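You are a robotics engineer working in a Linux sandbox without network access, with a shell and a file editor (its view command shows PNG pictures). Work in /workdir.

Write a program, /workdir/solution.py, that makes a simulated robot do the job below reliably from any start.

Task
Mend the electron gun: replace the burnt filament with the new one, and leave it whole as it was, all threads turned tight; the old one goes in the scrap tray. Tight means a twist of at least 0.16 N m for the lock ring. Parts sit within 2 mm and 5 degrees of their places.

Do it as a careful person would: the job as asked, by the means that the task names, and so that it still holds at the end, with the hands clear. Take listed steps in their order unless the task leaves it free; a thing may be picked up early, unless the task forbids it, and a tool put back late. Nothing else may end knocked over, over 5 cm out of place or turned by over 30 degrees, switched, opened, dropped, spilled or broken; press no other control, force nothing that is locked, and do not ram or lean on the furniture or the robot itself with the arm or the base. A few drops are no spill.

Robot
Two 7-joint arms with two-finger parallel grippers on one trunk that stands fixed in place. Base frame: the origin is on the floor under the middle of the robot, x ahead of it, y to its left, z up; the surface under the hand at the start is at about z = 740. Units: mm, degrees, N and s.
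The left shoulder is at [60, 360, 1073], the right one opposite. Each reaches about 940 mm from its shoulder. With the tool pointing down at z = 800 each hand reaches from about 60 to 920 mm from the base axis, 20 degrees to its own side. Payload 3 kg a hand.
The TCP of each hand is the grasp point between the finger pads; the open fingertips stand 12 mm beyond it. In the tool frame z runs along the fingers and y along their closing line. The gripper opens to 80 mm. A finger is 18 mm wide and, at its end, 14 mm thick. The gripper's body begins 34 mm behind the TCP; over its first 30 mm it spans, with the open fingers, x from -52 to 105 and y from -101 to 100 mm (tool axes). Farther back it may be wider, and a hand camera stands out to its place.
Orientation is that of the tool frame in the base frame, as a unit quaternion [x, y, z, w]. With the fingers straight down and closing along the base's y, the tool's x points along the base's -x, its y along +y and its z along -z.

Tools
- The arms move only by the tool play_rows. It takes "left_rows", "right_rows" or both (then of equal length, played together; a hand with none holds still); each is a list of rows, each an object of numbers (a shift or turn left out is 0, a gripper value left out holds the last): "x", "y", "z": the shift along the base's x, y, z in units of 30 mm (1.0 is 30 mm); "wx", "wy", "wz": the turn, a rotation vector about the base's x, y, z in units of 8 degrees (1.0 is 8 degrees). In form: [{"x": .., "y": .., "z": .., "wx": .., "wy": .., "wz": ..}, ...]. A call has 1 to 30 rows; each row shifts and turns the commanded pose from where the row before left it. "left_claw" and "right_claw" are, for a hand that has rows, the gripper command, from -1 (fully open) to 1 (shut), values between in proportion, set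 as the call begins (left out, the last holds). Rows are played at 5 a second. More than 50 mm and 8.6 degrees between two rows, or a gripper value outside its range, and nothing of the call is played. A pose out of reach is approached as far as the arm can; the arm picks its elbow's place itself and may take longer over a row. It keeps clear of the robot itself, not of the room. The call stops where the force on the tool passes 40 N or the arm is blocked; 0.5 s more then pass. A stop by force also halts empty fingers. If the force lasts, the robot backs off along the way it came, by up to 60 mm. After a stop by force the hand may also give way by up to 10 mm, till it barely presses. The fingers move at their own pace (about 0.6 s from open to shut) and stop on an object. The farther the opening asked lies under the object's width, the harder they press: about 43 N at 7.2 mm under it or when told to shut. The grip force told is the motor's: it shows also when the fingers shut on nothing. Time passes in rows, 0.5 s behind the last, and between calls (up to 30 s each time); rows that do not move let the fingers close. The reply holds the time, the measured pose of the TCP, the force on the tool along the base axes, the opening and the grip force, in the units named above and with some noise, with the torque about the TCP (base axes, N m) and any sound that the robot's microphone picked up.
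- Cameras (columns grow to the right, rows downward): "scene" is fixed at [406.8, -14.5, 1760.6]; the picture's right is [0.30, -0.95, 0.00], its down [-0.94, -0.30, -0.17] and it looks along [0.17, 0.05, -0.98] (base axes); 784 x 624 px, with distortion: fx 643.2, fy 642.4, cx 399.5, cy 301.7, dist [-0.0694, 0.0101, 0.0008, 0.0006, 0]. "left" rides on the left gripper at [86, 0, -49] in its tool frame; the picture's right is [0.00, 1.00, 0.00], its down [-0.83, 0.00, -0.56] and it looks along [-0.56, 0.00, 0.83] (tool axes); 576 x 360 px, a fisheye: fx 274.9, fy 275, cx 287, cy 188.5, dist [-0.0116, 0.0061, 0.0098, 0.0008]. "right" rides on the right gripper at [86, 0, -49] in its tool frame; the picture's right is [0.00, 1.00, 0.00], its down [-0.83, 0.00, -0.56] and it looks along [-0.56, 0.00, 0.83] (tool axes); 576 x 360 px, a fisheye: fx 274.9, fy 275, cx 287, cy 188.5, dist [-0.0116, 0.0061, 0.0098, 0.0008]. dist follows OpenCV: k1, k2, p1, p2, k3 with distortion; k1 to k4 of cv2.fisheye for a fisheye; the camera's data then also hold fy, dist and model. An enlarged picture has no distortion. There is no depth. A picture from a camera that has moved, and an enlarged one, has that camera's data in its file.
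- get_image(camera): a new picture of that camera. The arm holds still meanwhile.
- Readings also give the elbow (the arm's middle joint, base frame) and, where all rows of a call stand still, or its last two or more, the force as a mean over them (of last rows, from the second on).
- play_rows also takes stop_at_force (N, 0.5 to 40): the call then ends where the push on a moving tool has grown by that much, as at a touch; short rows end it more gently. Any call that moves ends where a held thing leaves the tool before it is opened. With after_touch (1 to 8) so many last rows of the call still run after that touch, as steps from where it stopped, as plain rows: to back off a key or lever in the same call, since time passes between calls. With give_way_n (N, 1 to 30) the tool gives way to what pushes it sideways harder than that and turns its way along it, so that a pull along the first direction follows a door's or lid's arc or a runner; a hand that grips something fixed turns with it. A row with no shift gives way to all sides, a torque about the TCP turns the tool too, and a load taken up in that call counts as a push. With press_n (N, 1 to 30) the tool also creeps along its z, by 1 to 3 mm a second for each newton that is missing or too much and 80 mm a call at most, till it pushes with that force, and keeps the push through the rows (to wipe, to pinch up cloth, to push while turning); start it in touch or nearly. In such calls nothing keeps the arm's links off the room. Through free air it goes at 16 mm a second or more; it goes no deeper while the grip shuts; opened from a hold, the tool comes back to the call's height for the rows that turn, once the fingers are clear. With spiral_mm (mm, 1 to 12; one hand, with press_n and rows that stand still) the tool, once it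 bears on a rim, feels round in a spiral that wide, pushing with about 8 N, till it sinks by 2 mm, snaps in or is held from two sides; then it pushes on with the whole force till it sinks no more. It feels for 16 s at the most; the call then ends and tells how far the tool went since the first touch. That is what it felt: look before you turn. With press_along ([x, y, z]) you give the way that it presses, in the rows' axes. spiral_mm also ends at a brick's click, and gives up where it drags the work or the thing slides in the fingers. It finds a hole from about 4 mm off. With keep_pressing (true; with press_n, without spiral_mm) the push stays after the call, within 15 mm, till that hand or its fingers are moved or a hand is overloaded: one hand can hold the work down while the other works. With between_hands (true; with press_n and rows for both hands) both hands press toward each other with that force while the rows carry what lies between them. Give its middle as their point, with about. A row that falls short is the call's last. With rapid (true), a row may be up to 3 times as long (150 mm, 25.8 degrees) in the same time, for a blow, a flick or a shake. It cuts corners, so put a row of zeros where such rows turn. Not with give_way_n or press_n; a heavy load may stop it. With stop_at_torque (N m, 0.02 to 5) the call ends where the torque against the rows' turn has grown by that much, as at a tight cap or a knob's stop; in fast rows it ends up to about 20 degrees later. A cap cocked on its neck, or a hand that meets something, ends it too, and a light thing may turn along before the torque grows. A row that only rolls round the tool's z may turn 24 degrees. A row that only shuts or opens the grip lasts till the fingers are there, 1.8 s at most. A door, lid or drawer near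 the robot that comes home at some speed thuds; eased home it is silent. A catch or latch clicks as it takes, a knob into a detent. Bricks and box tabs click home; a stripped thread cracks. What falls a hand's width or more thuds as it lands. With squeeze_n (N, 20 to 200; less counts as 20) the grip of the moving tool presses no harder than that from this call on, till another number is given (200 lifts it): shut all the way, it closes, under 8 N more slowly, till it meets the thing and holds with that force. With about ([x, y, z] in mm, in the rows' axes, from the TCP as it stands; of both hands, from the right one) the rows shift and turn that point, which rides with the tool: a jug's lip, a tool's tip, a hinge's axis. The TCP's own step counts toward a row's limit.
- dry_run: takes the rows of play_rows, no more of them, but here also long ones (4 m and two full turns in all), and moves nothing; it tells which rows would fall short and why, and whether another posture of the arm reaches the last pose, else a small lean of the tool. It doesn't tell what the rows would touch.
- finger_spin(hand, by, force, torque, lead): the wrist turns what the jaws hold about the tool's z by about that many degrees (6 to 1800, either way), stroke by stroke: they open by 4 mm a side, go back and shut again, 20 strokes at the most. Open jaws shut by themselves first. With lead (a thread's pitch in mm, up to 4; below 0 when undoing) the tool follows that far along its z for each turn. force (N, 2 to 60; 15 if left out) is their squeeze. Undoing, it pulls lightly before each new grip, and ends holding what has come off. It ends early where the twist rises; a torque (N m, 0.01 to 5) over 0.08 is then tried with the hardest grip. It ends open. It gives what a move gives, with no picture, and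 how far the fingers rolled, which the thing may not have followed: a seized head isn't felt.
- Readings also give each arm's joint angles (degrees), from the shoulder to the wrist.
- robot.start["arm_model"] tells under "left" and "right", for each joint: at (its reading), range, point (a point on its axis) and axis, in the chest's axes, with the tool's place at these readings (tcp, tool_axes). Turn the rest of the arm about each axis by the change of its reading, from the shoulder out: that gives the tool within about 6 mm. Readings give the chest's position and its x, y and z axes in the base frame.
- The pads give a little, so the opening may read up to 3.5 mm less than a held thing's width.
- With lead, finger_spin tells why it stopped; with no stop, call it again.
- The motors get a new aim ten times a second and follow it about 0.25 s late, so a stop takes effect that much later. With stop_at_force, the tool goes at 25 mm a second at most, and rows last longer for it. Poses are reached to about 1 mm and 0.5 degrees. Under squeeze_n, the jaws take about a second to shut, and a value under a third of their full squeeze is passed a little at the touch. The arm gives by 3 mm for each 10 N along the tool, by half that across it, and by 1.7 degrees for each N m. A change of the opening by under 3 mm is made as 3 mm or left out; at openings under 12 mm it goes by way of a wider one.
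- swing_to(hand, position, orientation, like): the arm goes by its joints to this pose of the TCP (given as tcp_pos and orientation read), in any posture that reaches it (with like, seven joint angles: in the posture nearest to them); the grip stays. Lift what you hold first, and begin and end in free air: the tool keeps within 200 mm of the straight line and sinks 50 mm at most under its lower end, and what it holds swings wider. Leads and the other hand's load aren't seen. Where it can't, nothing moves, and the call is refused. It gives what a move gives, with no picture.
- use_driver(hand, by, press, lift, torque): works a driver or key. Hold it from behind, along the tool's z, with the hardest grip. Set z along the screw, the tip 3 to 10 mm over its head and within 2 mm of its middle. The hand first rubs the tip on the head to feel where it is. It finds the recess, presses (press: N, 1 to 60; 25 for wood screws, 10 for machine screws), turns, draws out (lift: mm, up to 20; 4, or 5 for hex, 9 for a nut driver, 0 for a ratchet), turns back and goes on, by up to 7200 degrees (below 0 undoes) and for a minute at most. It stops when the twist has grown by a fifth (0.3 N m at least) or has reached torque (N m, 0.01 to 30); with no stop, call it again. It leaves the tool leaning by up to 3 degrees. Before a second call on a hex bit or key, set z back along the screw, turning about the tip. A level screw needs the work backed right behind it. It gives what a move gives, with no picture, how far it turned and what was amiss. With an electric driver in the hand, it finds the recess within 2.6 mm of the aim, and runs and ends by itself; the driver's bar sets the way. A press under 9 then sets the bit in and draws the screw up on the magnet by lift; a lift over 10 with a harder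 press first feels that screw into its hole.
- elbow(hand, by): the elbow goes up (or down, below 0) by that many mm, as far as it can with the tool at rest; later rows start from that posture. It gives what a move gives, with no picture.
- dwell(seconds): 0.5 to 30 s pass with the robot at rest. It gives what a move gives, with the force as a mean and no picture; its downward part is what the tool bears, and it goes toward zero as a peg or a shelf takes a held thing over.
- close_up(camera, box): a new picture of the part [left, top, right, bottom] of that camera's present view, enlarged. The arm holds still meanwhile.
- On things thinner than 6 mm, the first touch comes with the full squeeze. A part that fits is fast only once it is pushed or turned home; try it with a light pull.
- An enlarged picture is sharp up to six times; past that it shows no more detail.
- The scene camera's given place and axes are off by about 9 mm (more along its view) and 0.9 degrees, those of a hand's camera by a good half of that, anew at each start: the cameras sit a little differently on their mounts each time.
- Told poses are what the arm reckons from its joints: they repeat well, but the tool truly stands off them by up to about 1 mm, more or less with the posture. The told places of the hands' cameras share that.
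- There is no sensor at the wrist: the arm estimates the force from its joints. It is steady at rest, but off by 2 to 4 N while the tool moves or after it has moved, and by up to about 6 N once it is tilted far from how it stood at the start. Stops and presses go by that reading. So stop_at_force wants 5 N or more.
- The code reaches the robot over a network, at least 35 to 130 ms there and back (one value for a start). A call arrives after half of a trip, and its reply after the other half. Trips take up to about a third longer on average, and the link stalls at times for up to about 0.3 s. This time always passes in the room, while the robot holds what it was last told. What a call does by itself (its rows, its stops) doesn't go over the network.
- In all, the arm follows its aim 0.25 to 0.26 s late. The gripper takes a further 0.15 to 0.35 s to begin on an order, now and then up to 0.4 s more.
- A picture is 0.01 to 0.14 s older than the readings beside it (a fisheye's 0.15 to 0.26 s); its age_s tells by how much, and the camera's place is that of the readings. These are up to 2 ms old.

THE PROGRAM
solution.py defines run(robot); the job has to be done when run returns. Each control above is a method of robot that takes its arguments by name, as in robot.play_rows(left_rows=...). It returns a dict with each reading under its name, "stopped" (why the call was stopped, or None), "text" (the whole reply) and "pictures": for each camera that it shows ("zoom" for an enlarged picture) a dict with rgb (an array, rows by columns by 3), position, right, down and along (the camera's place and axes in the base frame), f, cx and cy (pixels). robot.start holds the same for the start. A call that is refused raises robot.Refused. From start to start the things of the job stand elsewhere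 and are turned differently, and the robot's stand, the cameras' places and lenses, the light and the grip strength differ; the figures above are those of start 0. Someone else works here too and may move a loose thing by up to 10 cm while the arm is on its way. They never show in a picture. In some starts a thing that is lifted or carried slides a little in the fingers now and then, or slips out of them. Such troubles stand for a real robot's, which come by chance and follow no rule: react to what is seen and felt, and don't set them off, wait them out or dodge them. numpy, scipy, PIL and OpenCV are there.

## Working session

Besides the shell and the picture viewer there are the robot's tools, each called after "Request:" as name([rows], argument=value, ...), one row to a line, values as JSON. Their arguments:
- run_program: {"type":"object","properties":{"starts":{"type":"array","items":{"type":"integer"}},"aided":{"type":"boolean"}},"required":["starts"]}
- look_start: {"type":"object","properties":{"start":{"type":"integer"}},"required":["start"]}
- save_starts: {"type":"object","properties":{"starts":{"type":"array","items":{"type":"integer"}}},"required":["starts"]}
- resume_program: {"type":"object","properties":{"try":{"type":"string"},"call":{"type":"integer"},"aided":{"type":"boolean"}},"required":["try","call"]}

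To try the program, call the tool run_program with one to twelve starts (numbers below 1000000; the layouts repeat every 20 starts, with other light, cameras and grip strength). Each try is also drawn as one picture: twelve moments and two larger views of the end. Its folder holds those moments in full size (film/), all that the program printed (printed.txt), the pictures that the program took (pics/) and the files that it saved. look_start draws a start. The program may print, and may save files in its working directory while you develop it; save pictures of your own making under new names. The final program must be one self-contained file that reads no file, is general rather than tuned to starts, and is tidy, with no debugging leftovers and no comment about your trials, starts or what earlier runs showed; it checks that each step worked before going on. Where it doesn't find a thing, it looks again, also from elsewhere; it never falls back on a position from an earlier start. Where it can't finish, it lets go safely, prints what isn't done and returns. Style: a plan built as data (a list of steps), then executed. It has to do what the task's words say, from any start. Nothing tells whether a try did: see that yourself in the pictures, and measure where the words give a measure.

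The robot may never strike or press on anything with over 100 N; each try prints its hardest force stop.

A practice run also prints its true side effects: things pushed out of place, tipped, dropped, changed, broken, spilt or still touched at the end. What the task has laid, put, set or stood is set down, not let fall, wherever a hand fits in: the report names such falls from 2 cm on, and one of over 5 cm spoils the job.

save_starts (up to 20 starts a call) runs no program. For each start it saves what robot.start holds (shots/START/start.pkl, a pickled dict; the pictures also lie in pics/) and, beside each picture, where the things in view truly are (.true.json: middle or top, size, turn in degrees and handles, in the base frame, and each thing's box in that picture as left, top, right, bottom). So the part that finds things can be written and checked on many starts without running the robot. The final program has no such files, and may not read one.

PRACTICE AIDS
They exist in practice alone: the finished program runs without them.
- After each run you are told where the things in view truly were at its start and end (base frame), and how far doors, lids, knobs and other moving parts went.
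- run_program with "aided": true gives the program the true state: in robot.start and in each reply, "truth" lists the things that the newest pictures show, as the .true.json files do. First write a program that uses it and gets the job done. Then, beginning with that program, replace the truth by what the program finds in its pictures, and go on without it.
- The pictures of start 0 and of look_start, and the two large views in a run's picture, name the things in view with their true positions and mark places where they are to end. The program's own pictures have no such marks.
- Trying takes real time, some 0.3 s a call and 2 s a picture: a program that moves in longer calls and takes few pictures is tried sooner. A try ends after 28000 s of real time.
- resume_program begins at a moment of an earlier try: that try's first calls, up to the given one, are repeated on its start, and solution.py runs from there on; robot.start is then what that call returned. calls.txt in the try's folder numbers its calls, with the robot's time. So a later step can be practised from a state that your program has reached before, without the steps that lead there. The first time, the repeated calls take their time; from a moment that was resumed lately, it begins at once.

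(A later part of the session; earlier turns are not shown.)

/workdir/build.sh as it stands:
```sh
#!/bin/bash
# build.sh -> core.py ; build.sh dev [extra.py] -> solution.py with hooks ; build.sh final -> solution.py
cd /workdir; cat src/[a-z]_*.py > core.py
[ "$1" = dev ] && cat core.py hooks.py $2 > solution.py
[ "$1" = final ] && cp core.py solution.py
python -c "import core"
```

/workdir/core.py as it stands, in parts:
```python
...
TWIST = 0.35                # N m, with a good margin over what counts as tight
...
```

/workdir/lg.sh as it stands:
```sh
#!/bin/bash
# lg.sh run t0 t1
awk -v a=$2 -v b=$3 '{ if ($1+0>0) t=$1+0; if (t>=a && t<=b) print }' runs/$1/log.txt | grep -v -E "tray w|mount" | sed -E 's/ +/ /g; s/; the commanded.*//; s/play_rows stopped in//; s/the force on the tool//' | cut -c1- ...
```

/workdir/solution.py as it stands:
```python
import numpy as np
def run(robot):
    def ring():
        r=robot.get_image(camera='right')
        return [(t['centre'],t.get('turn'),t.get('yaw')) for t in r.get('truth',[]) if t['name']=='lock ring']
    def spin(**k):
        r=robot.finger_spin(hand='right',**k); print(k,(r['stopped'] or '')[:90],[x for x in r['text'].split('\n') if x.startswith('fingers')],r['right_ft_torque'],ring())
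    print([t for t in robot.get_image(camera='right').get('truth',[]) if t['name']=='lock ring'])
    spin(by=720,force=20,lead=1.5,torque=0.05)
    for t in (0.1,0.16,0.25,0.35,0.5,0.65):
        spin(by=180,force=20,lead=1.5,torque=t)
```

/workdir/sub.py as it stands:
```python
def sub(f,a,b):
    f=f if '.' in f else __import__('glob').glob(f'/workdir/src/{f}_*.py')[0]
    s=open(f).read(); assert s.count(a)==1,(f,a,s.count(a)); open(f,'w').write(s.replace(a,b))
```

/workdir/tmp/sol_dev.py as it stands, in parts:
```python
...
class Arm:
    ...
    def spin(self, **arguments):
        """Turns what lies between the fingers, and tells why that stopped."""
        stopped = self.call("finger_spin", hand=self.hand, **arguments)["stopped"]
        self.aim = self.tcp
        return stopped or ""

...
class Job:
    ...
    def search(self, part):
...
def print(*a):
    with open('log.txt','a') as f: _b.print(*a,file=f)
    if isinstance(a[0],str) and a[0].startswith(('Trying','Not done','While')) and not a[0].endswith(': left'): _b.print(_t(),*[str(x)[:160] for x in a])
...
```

```bash
cd /workdir && cat > tmp/e1.py <<'E'
from sub import sub
sub('g','''        stopped = ""
        for _ in range(5):
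            stopped = stopped or self.arm.spin(by=1800, force=20, lead=part.pitch, torque=TWIST)
''','''        stops = []
        while len(stops) < 5 and sum(stops[-2:]) < 2:
            stops.append("rose to the torque" in self.arm.spin(by=1800, force=20, lead=part.pitch, torque=TWIST))
''')
sub('g','''        if "rose to the torque" not in stopped:''','''        if not stops[-1]:''')
E
python tmp/e1.py; ./build.sh dev; rm -rf runs/024*
```

```text
(no output)
```

Request:
run_program(starts=[100,101,102,103,104,105,106,107,108,109,110,111])

```text
start 100: the program ran to its end; ended at 603 s after 285 calls; force stops 0; side effects: none; picture: runs/025_start100/film.png
truly, at the start (base frame, mm): new filament middle [495.0, -60.0, 751.0], turned 58.0 degrees; dust cover middle [620.0, 100.0, 846.0], turned -90.0 degrees; lock ring middle [620.0, 100.0, 823.0], turned -90.0 degrees; gun scrap top [654.0, -195.0, 744.0], turned -81.0 degrees; scrap tray middle [654.0, -195.0, 753.0], turned -81.0 degrees; filament holder middle [567.0, -46.0, 747.0], turned -97.0 degrees; leaflet middle [922.0, 99.0, 873.0], turned -87.0 degrees
truly, at the end (base frame, mm): new filament middle [620.0, 100.0, 830.0], turned 90.0 degrees; dust cover middle [621.0, 100.0, 846.0], turned -90.0 degrees; lock ring middle [620.0, 100.0, 823.0], turned 57.0 degrees; burnt filament middle [655.0, -196.0, 757.0], turned 149.0 degrees; gun scrap top [654.0, -195.0, 744.0], turned -81.0 degrees

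start 101: the program ran to its end; ended at 579 s after 280 calls; force stops 0; side effects: none; picture: runs/025_start101/film.png
truly, at the start (base frame, mm): new filament middle [655.0, -68.0, 753.0], turned 14.0 degrees; dust cover middle [670.0, 50.0, 846.0], turned -90.0 degrees; lock ring middle [670.0, 50.0, 823.0], turned -90.0 degrees; gun scrap top [778.0, -146.0, 744.0], turned -106.0 degrees; filament holder middle [578.0, -119.0, 747.0], turned -63.0 degrees; scrap tray middle [778.0, -146.0, 753.0], turned -106.0 degrees; leaflet middle [968.0, 65.0, 873.0], turned -94.0 degrees
truly, at the end (base frame, mm): grid cup middle [671.0, 50.0, 839.0], turned -91.0 degrees; dust cover middle [671.0, 49.0, 845.0], turned -91.0 degrees; lock ring middle [670.0, 50.0, 823.0], turned -61.0 degrees; burnt filament middle [782.0, -147.0, 757.0], turned -149.0 degrees; gun scrap top [778.0, -146.0, 744.0], turned -106.0 degrees

start 102: the program ran to its end; ended at 618 s after 310 calls; force stops 0; side effects: none; picture: runs/025_start102/film.png
truly, at the start (base frame, mm): new filament middle [526.0, -31.0, 753.0], turned 149.0 degrees; dust cover middle [620.0, 100.0, 846.0], turned -90.0 degrees; lock ring middle [620.0, 100.0, 823.0], turned -90.0 degrees; gun scrap top [689.0, -147.0, 744.0], turned -58.0 degrees; scrap tray middle [689.0, -147.0, 753.0], turned -58.0 degrees; filament holder middle [704.0, -4.0, 747.0], turned -112.0 degrees
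truly, at the end (base frame, mm): new filament middle [620.0, 100.0, 830.0], turned 90.0 degrees; spacer ring middle [621.0, 100.0, 838.0], turned -128.0 degrees; grid cup middle [620.0, 100.0, 840.0], turned -94.0 degrees; dust cover middle [620.0, 100.0, 846.0], turned -90.0 degrees; lock ring middle [620.0, 100.0, 823.0], turned -55.0 degrees; burnt filament middle [694.0, -148.0, 757.0], turned 149.0 degrees; gun scrap top [689.0, -147.0, 744.0], turned -58.0 degrees
 286.2 Trying to put back the spacer ring: stopped in row 4 (right hand): the held thing left the tool; the commanded pose is now the measured one
 288.6 Trying to put back the spacer ring: the spacer ring has left the hand
 403.7 Trying to put back the grid cup: stopped in row 4 (right hand): the held thing left the tool; the commanded pose is now the measured one
 406.1 Trying to put back the grid cup: the grid cup has left the hand

start 103: the program ran to its end; ended at 726 s after 329 calls; force stops 0; side effects: none; picture: runs/025_start103/film.png
truly, at the start (base frame, mm): new filament middle [527.0, -97.0, 753.0], turned 58.0 degrees; dust cover middle [570.0, 200.0, 846.0], turned -90.0 degrees; lock ring middle [570.0, 200.0, 823.0], turned -90.0 degrees; gun scrap top [634.0, 11.0, 744.0], turned -93.0 degrees; leaflet middle [765.0, 304.0, 873.0], turned -93.0 degrees; scrap tray middle [634.0, 11.0, 753.0], turned -93.0 degrees; filament holder middle [521.0, 18.0, 747.0], turned -70.0 degrees
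truly, at the end (base frame, mm): new filament middle [570.0, 200.0, 830.0], turned 91.0 degrees; grid cup middle [570.0, 200.0, 840.0], turned -90.0 degrees; dust cover middle [570.0, 200.0, 846.0], turned -89.0 degrees; lock ring middle [570.0, 200.0, 823.0], turned 36.0 degrees; burnt filament middle [637.0, 11.0, 757.0], turned -119.0 degrees; gun scrap top [635.0, 11.0, 744.0], turned -93.0 degrees
 178.0 Trying to unscrew the lock ring and take it off: stopped in row 5 (right hand): the held thing left the tool; the commanded pose is now the measured one
 277.6 Trying to unscrew the lock ring and take it off: the fingers met something beside the lock ring

start 104: the program ran to its end; ended at 564 s after 275 calls; force stops 0; side effects: none; picture: runs/025_start104/film.png
truly, at the start (base frame, mm): new filament middle [560.0, -47.0, 753.0], turned -161.0 degrees; dust cover middle [720.0, 100.0, 846.0], turned -90.0 degrees; lock ring middle [720.0, 100.0, 823.0], turned -90.0 degrees; gun scrap top [763.0, -189.0, 744.0], turned -57.0 degrees; filament holder middle [702.0, -49.0, 747.0], turned -87.0 degrees; scrap tray middle [763.0, -189.0, 753.0], turned -57.0 degrees
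truly, at the end (base frame, mm): new filament middle [720.0, 100.0, 830.0], turned -89.0 degrees; dust cover middle [719.0, 99.0, 845.0], turned -90.0 degrees; lock ring middle [720.0, 100.0, 823.0], turned 33.0 degrees; burnt filament middle [768.0, -191.0, 757.0], turned -149.0 degrees; gun scrap top [763.0, -189.0, 744.0], turned -57.0 degrees

start 105: the program ran to its end; ended at 735 s after 319 calls; force stops 0; side effects: none; picture: runs/025_start105/film.png
truly, at the start (base frame, mm): new filament middle [663.0, -177.0, 753.0], turned 25.0 degrees; dust cover middle [670.0, 150.0, 846.0], turned -90.0 degrees; lock ring middle [670.0, 150.0, 823.0], turned -90.0 degrees; gun scrap top [706.0, 6.0, 744.0], turned -13.0 degrees; scrap tray middle [706.0, 6.0, 753.0], turned -13.0 degrees; filament holder middle [562.0, 35.0, 747.0], turned -76.0 degrees
truly, at the end (base frame, mm): new filament middle [670.0, 150.0, 830.0], turned 91.0 degrees; spacer ring middle [671.0, 151.0, 838.0], turned -105.0 degrees; grid cup middle [670.0, 150.0, 840.0], turned -88.0 degrees; dust cover middle [671.0, 151.0, 846.0], turned -90.0 degrees; lock ring middle [670.0, 150.0, 823.0], turned -23.0 degrees; burnt filament middle [711.0, 6.0, 757.0], turned 153.0 degrees; gun scrap top [706.0, 6.0, 744.0], turned -13.0 degrees
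 627.4 Trying to turn the lock ring tight: the lock ring has not gone down its thread

start 106: the program ran to its end; ended at 543 s after 246 calls; force stops 0; side effects: none; picture: runs/025_start106/film.png
truly, at the start (base frame, mm): new filament middle [427.0, -126.0, 753.0], turned -91.0 degrees; dust cover middle [570.0, 0.0, 846.0], turned -90.0 degrees; lock ring middle [570.0, 0.0, 823.0], turned -90.0 degrees; gun scrap top [694.0, -143.0, 744.0], turned 0.0 degrees; filament holder middle [535.0, -205.0, 747.0], turned -90.0 degrees; leaflet middle [877.0, -55.0, 873.0], turned -90.0 degrees
truly, at the end (base frame, mm): new filament middle [570.0, 0.0, 830.0], turned -91.0 degrees; dust cover middle [570.0, 0.0, 846.0], turned -90.0 degrees; lock ring middle [570.0, 0.0, 823.0], turned 58.0 degrees; burnt filament middle [699.0, -144.0, 757.0], turned 147.0 degrees; gun scrap top [695.0, -143.0, 744.0], turned 0.0 degrees

start 107: the program ran to its end; ended at 562 s after 289 calls; force stops 0; side effects: none; picture: runs/025_start107/film.png
truly, at the start (base frame, mm): new filament middle [517.0, -134.0, 753.0], turned 5.0 degrees; dust cover middle [570.0, 100.0, 846.0], turned -90.0 degrees; lock ring middle [570.0, 100.0, 823.0], turned -90.0 degrees; gun scrap top [617.0, -191.0, 744.0], turned -83.0 degrees; leaflet middle [824.0, 171.0, 873.0], turned -101.0 degrees; scrap tray middle [617.0, -191.0, 753.0], turned -83.0 degrees; filament holder middle [522.0, -76.0, 747.0], turned -90.0 degrees
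truly, at the end (base frame, mm): new filament middle [570.0, 100.0, 830.0], turned 90.0 degrees; dust cover middle [570.0, 100.0, 846.0], turned -90.0 degrees; lock ring middle [570.0, 100.0, 823.0], turned -106.0 degrees; burnt filament middle [619.0, -192.0, 757.0], turned 150.0 degrees; gun scrap top [617.0, -191.0, 744.0], turned -83.0 degrees
 184.6 Trying to take off the grid cup: stopped in row 12 (right hand): the held thing left the tool; the commanded pose is now the measured one

start 108: the program ran to its end; ended at 482 s after 248 calls; force stops 0; side effects: none; picture: runs/025_start108/film.png
truly, at the start (base frame, mm): new filament middle [535.0, 49.0, 753.0], turned -13.0 degrees; dust cover middle [570.0, 150.0, 846.0], turned -90.0 degrees; lock ring middle [570.0, 150.0, 823.0], turned -90.0 degrees; gun scrap top [633.0, -42.0, 744.0], turned 114.0 degrees; scrap tray middle [633.0, -42.0, 753.0], turned 114.0 degrees; filament holder middle [485.0, -73.0, 747.0], turned -69.0 degrees; leaflet middle [826.0, 65.0, 873.0], turned -88.0 degrees
truly, at the end (base frame, mm): new filament middle [570.0, 150.0, 830.0], turned 88.0 degrees; dust cover middle [570.0, 150.0, 845.0], turned -90.0 degrees; lock ring middle [570.0, 150.0, 823.0], turned -120.0 degrees; burnt filament middle [635.0, -43.0, 757.0], turned 148.0 degrees; gun scrap top [633.0, -42.0, 744.0], turned 114.0 degrees

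start 109: the program ran to its end; ended at 516 s after 246 calls; force stops 0; side effects: none; picture: runs/025_start109/film.png
truly, at the start (base frame, mm): new filament middle [607.0, -104.0, 753.0], turned 143.0 degrees; dust cover middle [620.0, 0.0, 846.0], turned -90.0 degrees; lock ring middle [620.0, 0.0, 823.0], turned -90.0 degrees; gun scrap top [765.0, -261.0, 744.0], turned -110.0 degrees; filament holder middle [575.0, -248.0, 747.0], turned -121.0 degrees; leaflet middle [852.0, 53.0, 873.0], turned -87.0 degrees; scrap tray middle [765.0, -261.0, 753.0], turned -110.0 degrees
truly, at the end (base frame, mm): new filament middle [620.0, 0.0, 830.0], turned 90.0 degrees; dust cover middle [620.0, 0.0, 846.0], turned -90.0 degrees; lock ring middle [620.0, 0.0, 823.0], turned 125.0 degrees; burnt filament middle [767.0, -261.0, 757.0], turned 88.0 degrees; gun scrap top [765.0, -261.0, 744.0], turned -110.0 degrees

start 110: the program ran to its end; ended at 682 s after 316 calls; force stops 0; side effects: none; picture: runs/025_start110/film.png
truly, at the start (base frame, mm): new filament middle [605.0, -54.0, 751.0], turned 5.0 degrees; dust cover middle [720.0, 50.0, 846.0], turned -90.0 degrees; lock ring middle [720.0, 50.0, 823.0], turned -90.0 degrees; gun scrap top [841.0, -196.0, 744.0], turned -70.0 degrees; filament holder middle [648.0, -109.0, 747.0], turned -129.0 degrees
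truly, at the end (base frame, mm): new filament middle [720.0, 50.0, 830.0], turned 90.0 degrees; dust cover middle [720.0, 51.0, 845.0], turned -90.0 degrees; lock ring middle [720.0, 50.0, 823.0], turned 58.0 degrees; burnt filament middle [840.0, -190.0, 756.0], turned -149.0 degrees; gun scrap top [841.0, -196.0, 744.0], turned -70.0 degrees
 176.8 Trying to unscrew the lock ring and take it off: stopped in row 5 (right hand): the held thing left the tool; the commanded pose is now the measured one
 179.1 Trying to unscrew the lock ring and take it off: the lock ring has left the hand

start 111: the program ran to its end; ended at 832 s after 427 calls; force stops 0; side effects: none; picture: runs/025_start111/film.png
truly, at the start (base frame, mm): new filament middle [689.0, -199.0, 753.0], turned -83.0 degrees; dust cover middle [670.0, 100.0, 846.0], turned -90.0 degrees; lock ring middle [670.0, 100.0, 823.0], turned -90.0 degrees; gun scrap top [793.0, -86.0, 744.0], turned -86.0 degrees; filament holder middle [603.0, -141.0, 747.0], turned -68.0 degrees; scrap tray middle [793.0, -86.0, 753.0], turned -86.0 degrees
truly, at the end (base frame, mm): new filament middle [670.0, 101.0, 830.0], turned -90.0 degrees; spacer ring middle [670.0, 100.0, 838.0], turned -92.0 degrees; grid cup middle [670.0, 101.0, 839.0], turned -52.0 degrees; dust cover middle [670.0, 101.0, 845.0], turned -90.0 degrees; lock ring middle [670.0, 100.0, 823.0], turned 96.0 degrees; burnt filament middle [796.0, -86.0, 757.0], turned 149.0 degrees; gun scrap top [793.0, -85.0, 744.0], turned -86.0 degrees
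 321.8 Trying to put back the spacer ring: stopped in row 4 (right hand): the held thing left the tool; the commanded pose is now the measured one
 375.6 Trying to put back the grid cup: stopped in row 4 (right hand): the held thing left the tool; the commanded pose is now the measured one
 378.0 Trying to put back the grid cup: the grid cup has left the hand
 460.2 Trying to put back the grid cup: stopped in row 7 (right hand): the held thing left the tool; the commanded pose is now the measured one
 588.5 Trying to put back the grid cup: stopped in row 5 (right hand): the held thing left the tool; the commanded pose is now the measured one
 590.8 Trying to put back the grid cup: the grid cup has left the hand
 623.2 Trying to put back the grid cup: stopped in row 3 (right hand): the held thing left the tool; the commanded pose is now the measured one
```

```bash
cd /workdir; rm -rf tmp/src_v2; cp -r src tmp/src_v2; echo 111; ./lg.sh 025_start111 310 670 140 | grep -v -E "cannot reach|^Trying|spots" | head -60; echo 105; ./lg.sh 025_start105 330 720 150 | grep -v "cannot reach" | grep -E "ring|spin|feel" | tail -26
```

```text
111
 311.3 saw w38 x1 spacer ring [572.9 -27.9 744. ] tilt 0.2 share 0.68 
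 316.0 feel right [572.9 -27.9 752.5] yaw -210 lean 0 off [0.2 0.4 0.2] j7 -98.9
 319.9 held w39 spacer ring True [-0.3 -0. 8.3] askew 0.2 share 0.66 moved [-0.3 -0. -0.4] w 31.2 
 321.8 !  row 4 (right hand): the held thing left the tool; the comma [] [572.6 -27.9 858.7] 0.0 [0.4, 0.1, -2.2]
 336.0 saw w41 x2 spacer ring [568.1 -33.7 743.7] tilt 0.2 share 0.66 
 342.5 saw w42 x1 spacer ring [568.1 -33.4 744.1] tilt 0.1 share 0.73 
 347.4 feel right [568.1 -33.4 752.6] yaw 60 lean 0 off [-0. -0.3 0. ] j7 -20.6
 351.2 held w43 spacer ring True [0.8 0. 8.2] askew 0.4 share 0.71 moved [ 1.1 0. -0.3] w 31.2 
 354.3 held w44 spacer ring True [0.8 0. 8.1] askew 0.4 share 0.73 moved [ 0. 0. -0.] w 31.2 
 359.3 feel right [670.5 101.1 842.9] yaw 60 lean -0 off [-0. 0.6 2.2] j7 -19.0
 362.1 saw w45 x1 spacer ring [670.1 100.7 836.9] tilt 0.1 share 0.73 
Done: put back the spacer ring
 364.9 saw w46 x1 grid cup [672. -60.3 755. ] tilt 0.1 share 0.52 
 369.7 feel right [672. -60.3 759.5] yaw 60 lean 0 off [-0. -0. 0.2] j7 -28.3
 373.6 held w47 grid cup True [0.2 0. 5.9] askew 0.4 share 0.48 moved [ 0.2 0. -0.3] w 38.0 
 375.6 !  row 4 (right hand): the held thing left the tool; the comma [] [671.8 -60.7 867.3] 9.3 [0.4, 0.0, -1.2]
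 393.3 NO w49 x2 grid cup [655.8 -47.6 784. ] tilt 52.0 share 0.09 
 439.7 saw w55 x2 grid cup [613.5 -22.2 754.8] tilt 179.8 share 0.39 
 447.9 saw w56 x1 grid cup [613.8 -22.4 754.2] tilt 179.2 share 0.48 
 452.9 feel right [607.9 -18.9 763. ] yaw -210 lean -50 off [0.1 0.8 0. ] j7 -40.9
 456.7 held w57 grid cup False [-0.5 -0.2 9.8] askew 130.2 share 0.45 moved [ 0.5 -0.2 -0.3] w 42.6 
 460.2 !  row 7 (right hand): the held thing left the tool; the comma [] [563.3 -39.3 782.7] 24.9 [-0.2, 1.6, -0.7]
 462.6 held w58 grid cup False [-0.5 -0.2 9.8] askew 130.2 share 0.06 moved [-0.4 -0.8 2.8] w 3.8 
 470.6 !  row 3 (right hand):  changed by as muc [] [444. -95.3 783.9] 3.6 [-0.7, -0.2, -0.6]
 470.6 feel right [444.1 -95.8 768. ] yaw -240 lean 28 touch off [-0.1 0.5 15.9] j7 -68.5
 473.8 NO w59 x1 grid cup [442.1 -84.1 764.6] tilt 105.1 share 0.07 
 482.7 NO w61 x2 grid cup [432.5 -80.6 771.5] tilt 120.8 share 0.09 
 528.1 saw w67 x2 grid cup [442. -69.6 759.6] tilt 97.7 share 0.48 
 541.6 saw w68 x1 grid cup [442.3 -69.9 760.8] tilt 97.4 share 0.34 
 546.4 feel right [439.1 -69.5 764.7] yaw -187 lean -51 off [ 0.7 -0.7 0.7] j7 -26.3
 550.6 held w69 grid cup False [-1.9 -0.1 6.2] askew 45.7 share 0.49 moved [-0.9 -0.2 0.4] w 41.6 
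 558.8 feel right [439.8 -85.5 763.5] yaw -195 lean 28 off [ 0.4 -0.7 0.6] j7 -111.1
 561.5 NO w70 x1 grid cup [427.6 -82.8 755. ] tilt 4.3 share 0.28 
 570.7 saw w72 x2 grid cup [429.7 -83. 754.6] tilt 0.3 share 0.45 
 577.4 saw w73 x1 grid cup [429.5 -83. 755.2] tilt 0.2 share 0.50 
 582.4 feel right [429.5 -83. 759.7] yaw 60 lean 0 off [ 0. -0.6 0.7] j7 12.6
 586.1 held w74 grid cup True [-0.2 -0. 5.8] askew 0.4 share 0.45 moved [ 0.3 -0. -0.9] w 38.0 
 588.5 !  row 5 (right hand): the held thing left the tool; the comma [] [436.5 -78. 859.9] 9.3 [0.2, -0.8, -1.1]
 605.9 saw w76 x2 grid cup [428.3 -83.7 754.8] tilt 0.2 share 0.45 
 612.3 saw w77 x1 grid cup [429.1 -83.7 755.7] tilt 0.6 share 0.43 
 617.4 feel right [429.1 -83.7 760.2] yaw -210 lean 0 off [-0.2 0.2 0.6] j7 -67.5
 621.2 held w78 grid cup True [-0.8 -0. 5.9] askew 0.1 share 0.51 moved [-1. -0. -0.7] w 38.0 
 623.2 !  row 3 (right hand): the held thing left the tool; the comma [] [428.9 -84.5 854.8] 0.0 [0.3, -0.1, -0.7]
 636.6 saw w80 x2 grid cup [433.7 -74. 754.7] tilt 0.2 share 0.43 
 643.6 saw w81 x1 grid cup [433.8 -74.3 755.1] tilt 0.2 share 0.49 
 648.6 feel right [433.8 -74.3 759.6] yaw 60 lean 0 off [ 0.2 -0.1 0.3] j7 11.6
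 652.4 held w82 grid cup True [ 0.2 -0. 6.2] askew 0.1 share 0.45 moved [ 0.2 -0. -0.1] w 37.2 
 656.7 held w83 grid cup True [-0. -0. 6.3] askew 0.3 share 0.54 moved [-0.2 -0. 0.1] w 37.2 
 662.6 !  row 14 (right hand):  changed by as mu [] [670.1 100. 843.9] 37.2 [1.5, -0.2, 1.4]
 662.6 feel right [670. 100.3 841.6] yaw 60 lean 0 touch off [ 0.1 -0.3 2.3] j7 -8.8
 665.3 saw w84 x1 grid cup [669.9 99.6 838.8] tilt 0.1 share 0.55 
Done: put back the grid cup
 669.2 saw w85 x1 lock ring [526.8 172.9 748.2] tilt 0.2 share 0.54 
105
Done: put back the spacer ring
 428.3 feel left [648.9 308.9 760.3] yaw 60 lean 0 off [ 0.3 -0.4 -0.2] j7 71.2
 442.5 feel left [670.6 150.3 842. ] yaw 60 lean 0 touch off [-0.4 -0. 2.4] j7 86.1
 449.3 saw w56 x1 lock ring [564.4 269.8 748.9] tilt 0.3 share 0.65 
 454.4 feel left [564.4 269.8 754.4] yaw 60 lean 0 off [ 0.4 -0.4 0.9] j7 77.6
 458.3 held w57 lock ring True [0. 0. 6.5] askew 0.4 share 0.75 moved [0.1 0. 0.1] w 52.9 
 462.2 held w58 lock ring True [0. 0. 6.5] askew 0.4 share 0.76 moved [ 0. 0. -0.] w 52.9 
 468.5 feel left [670.6 150.3 827.7] yaw 60 lean -0 touch off [-0.5 -0.1 7.5] j7 85.9
 471.4 saw w59 x1 lock ring [670.1 150. 829. ] tilt 0.4 share 0.75 
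Done: put back the lock ring
 473.6 saw w60 x1 lock ring [670.4 149.8 828.8] tilt 0.4 share 0.74 
 478.9 feel left [670.4 149.8 834.3] yaw 60 lean 0 off [ 0.4 -0.3 -0.4] j7 85.1
 552.8 ! finger_spin the twist at the wrist rose to the torque asked for ['fingers rolled: 1095.0', 'strokes: 8'] [670.5 150.4 829.5] 66.5 [1.3, -0.4,
 564.8 ! finger_spin the twist at the wrist rose to the torque asked for ['fingers rolled: 0.0', 'strokes: 2'] [670.4 149.9 829.6] 66.6 [-1.2, -0.2, -
 567.2 saw w61 x1 lock ring [670.3 151.4 824.9] tilt 0.5 share 0.66 
 569.5 saw w62 x1 lock ring [670.3 151.5 824.7] tilt 0.5 share 0.66 
 575.2 feel left [670.3 151.5 830.2] yaw -105 lean 0 off [ 0.3 -0.4 0.2] j7 -72.4
 626.6 ! finger_spin ['fingers rolled: -700.0', 'strokes: 5'] [670.9 151.1 832.6] 68.1 [0.9, -0.7, -1.2]
Trying to turn the lock ring tight: the lock ring has not gone down its thread
 631.9 saw w63 x1 lock ring [670.1 149.9 827.3] tilt 0.4 share 0.74 
 637.4 feel left [670.1 149.9 832.8] yaw 45 lean 0 off [-0.1 -0.1 0.9] j7 60.6
 688.4 ! finger_spin the twist at the wrist rose to the torque asked for ['fingers rolled: 741.0', 'strokes: 6'] [670.5 150.1 830.7] 68.4 [0.3, -0.8, 
 700.6 ! finger_spin the twist at the wrist rose to the torque asked for ['fingers rolled: 1.0', 'strokes: 2'] [670.6 150.7 830.8] 66.8 [1.1, -1.2, -1
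 703.0 saw w64 x1 lock ring [670.7 151.3 824.7] tilt 0.5 share 0.65 
Done: turn the lock ring tight
 712.8 feel left [516.2 192.7 758.1] yaw -105 lean 0 off [-0.9 -0.1 -0.3] j7 -65.2
```

```bash
cd /workdir && cat > st.py <<'E'
import re,glob,sys,numpy as np,collections
np.set_printoptions(precision=1,suppress=True,linewidth=200)
MID={'new filament':6.5,'spacer ring':13.5,'grid cup':15.5,'lock ring':-1,'dust cover':21.5}
D=collections.defaultdict(list); F=collections.defaultdict(list); SH=collections.defaultdict(list)
for run in sum((sorted(glob.glob(f'runs/{a}*')) for a in sys.argv[1:]),[]):
    L=open(run+'/log.txt').read().split('\n'); sock=None
    for i,l in enumerate(L):
        if m:=re.search(r'socket w\d+ \[(.*?)\]',l): sock=np.array(m[1].split(),float)
        if m:=re.search(r'(saw|held) w\d+ (?:x1 )?([a-z]+ [a-z]+) .*share (\S+)',l): SH[m[1],m[2]].append(float(m[3]))
        if sock is not None and re.match(r'Done: (plug|put back|turn)',l):
            m=re.search(r'saw w\d+ x. (.*?) \[(.*?)\] tilt (\S+)',L[i-1]); d=np.array(m[2].split(),float)-sock-[0,0,MID[m[1]]]
            D[l[6:]].append((np.hypot(*d[:2]),d[2],float(m[3])))
            if 'turn' not in l:
                m=next(m for k in range(i,0,-1) if (m:=re.search(r'feel .* off \[(.*?)\]',L[k]))); F[l[6:]].append(float(m[1].split()[2])-2)
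for k,v in D.items():
    v=np.array(v); print(k,len(v),'lat max',v[:,0].max().round(1),'z',np.percentile(v[:,1],[0,10,50,90,100]),'tilt',v[:,2].max(),'feel',np.percentile(F[k],[0,50,100]) if F[k] else '')
for k,v in sorted(SH.items()): print(k,len(v),np.percentile(v,[0,5,50]).round(2).tolist())
E
python st.py 015 019 023 025
```

```text
plug in the new filament 32 lat max 1.4 z [-1.1 -0.4  0.2  0.5  0.6] tilt 0.6 feel [-1.   0.3  6.3]
put back the spacer ring 32 lat max 1.5 z [-1.  -0.7 -0.1  0.3  1.3] tilt 0.6 feel [-0.9  0.   0.8]
put back the grid cup 32 lat max 1.6 z [-1.  -0.6  0.   0.4  0.6] tilt 0.7 feel [-1.1  0.   0.8]
put back the lock ring 32 lat max 1.8 z [4.4 4.8 5.5 6.  6.3] tilt 0.8 feel [4.3 5.2 5.9]
turn the lock ring tight 32 lat max 1.4 z [-0.8  0.1  0.9  1.2  1.5] tilt 0.9 feel 
put back the dust cover 31 lat max 1.4 z [-1.4 -0.9 -0.3  0.2  0.7] tilt 0.5 feel [-1.   0.   0.9]
('held', 'burnt filament') 40 [0.55, 0.57, 0.68]
('held', 'dust cover') 112 [0.32, 0.5, 0.68]
('held', 'grid cup') 125 [0.06, 0.49, 0.6]
('held', 'lock ring') 111 [0.36, 0.52, 0.67]
('held', 'new filament') 77 [0.41, 0.43, 0.58]
('held', 'spacer ring') 110 [0.63, 0.67, 0.76]
('saw', 'burnt filament') 118 [0.42, 0.51, 0.62]
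('saw', 'dust cover') 177 [0.51, 0.61, 0.74]
('saw', 'grid cup') 160 [0.34, 0.45, 0.57]
('saw', 'lock ring') 241 [0.4, 0.49, 0.64]
('saw', 'new filament') 105 [0.42, 0.45, 0.64]
('saw', 'spacer ring') 149 [0.53, 0.66, 0.77]
```

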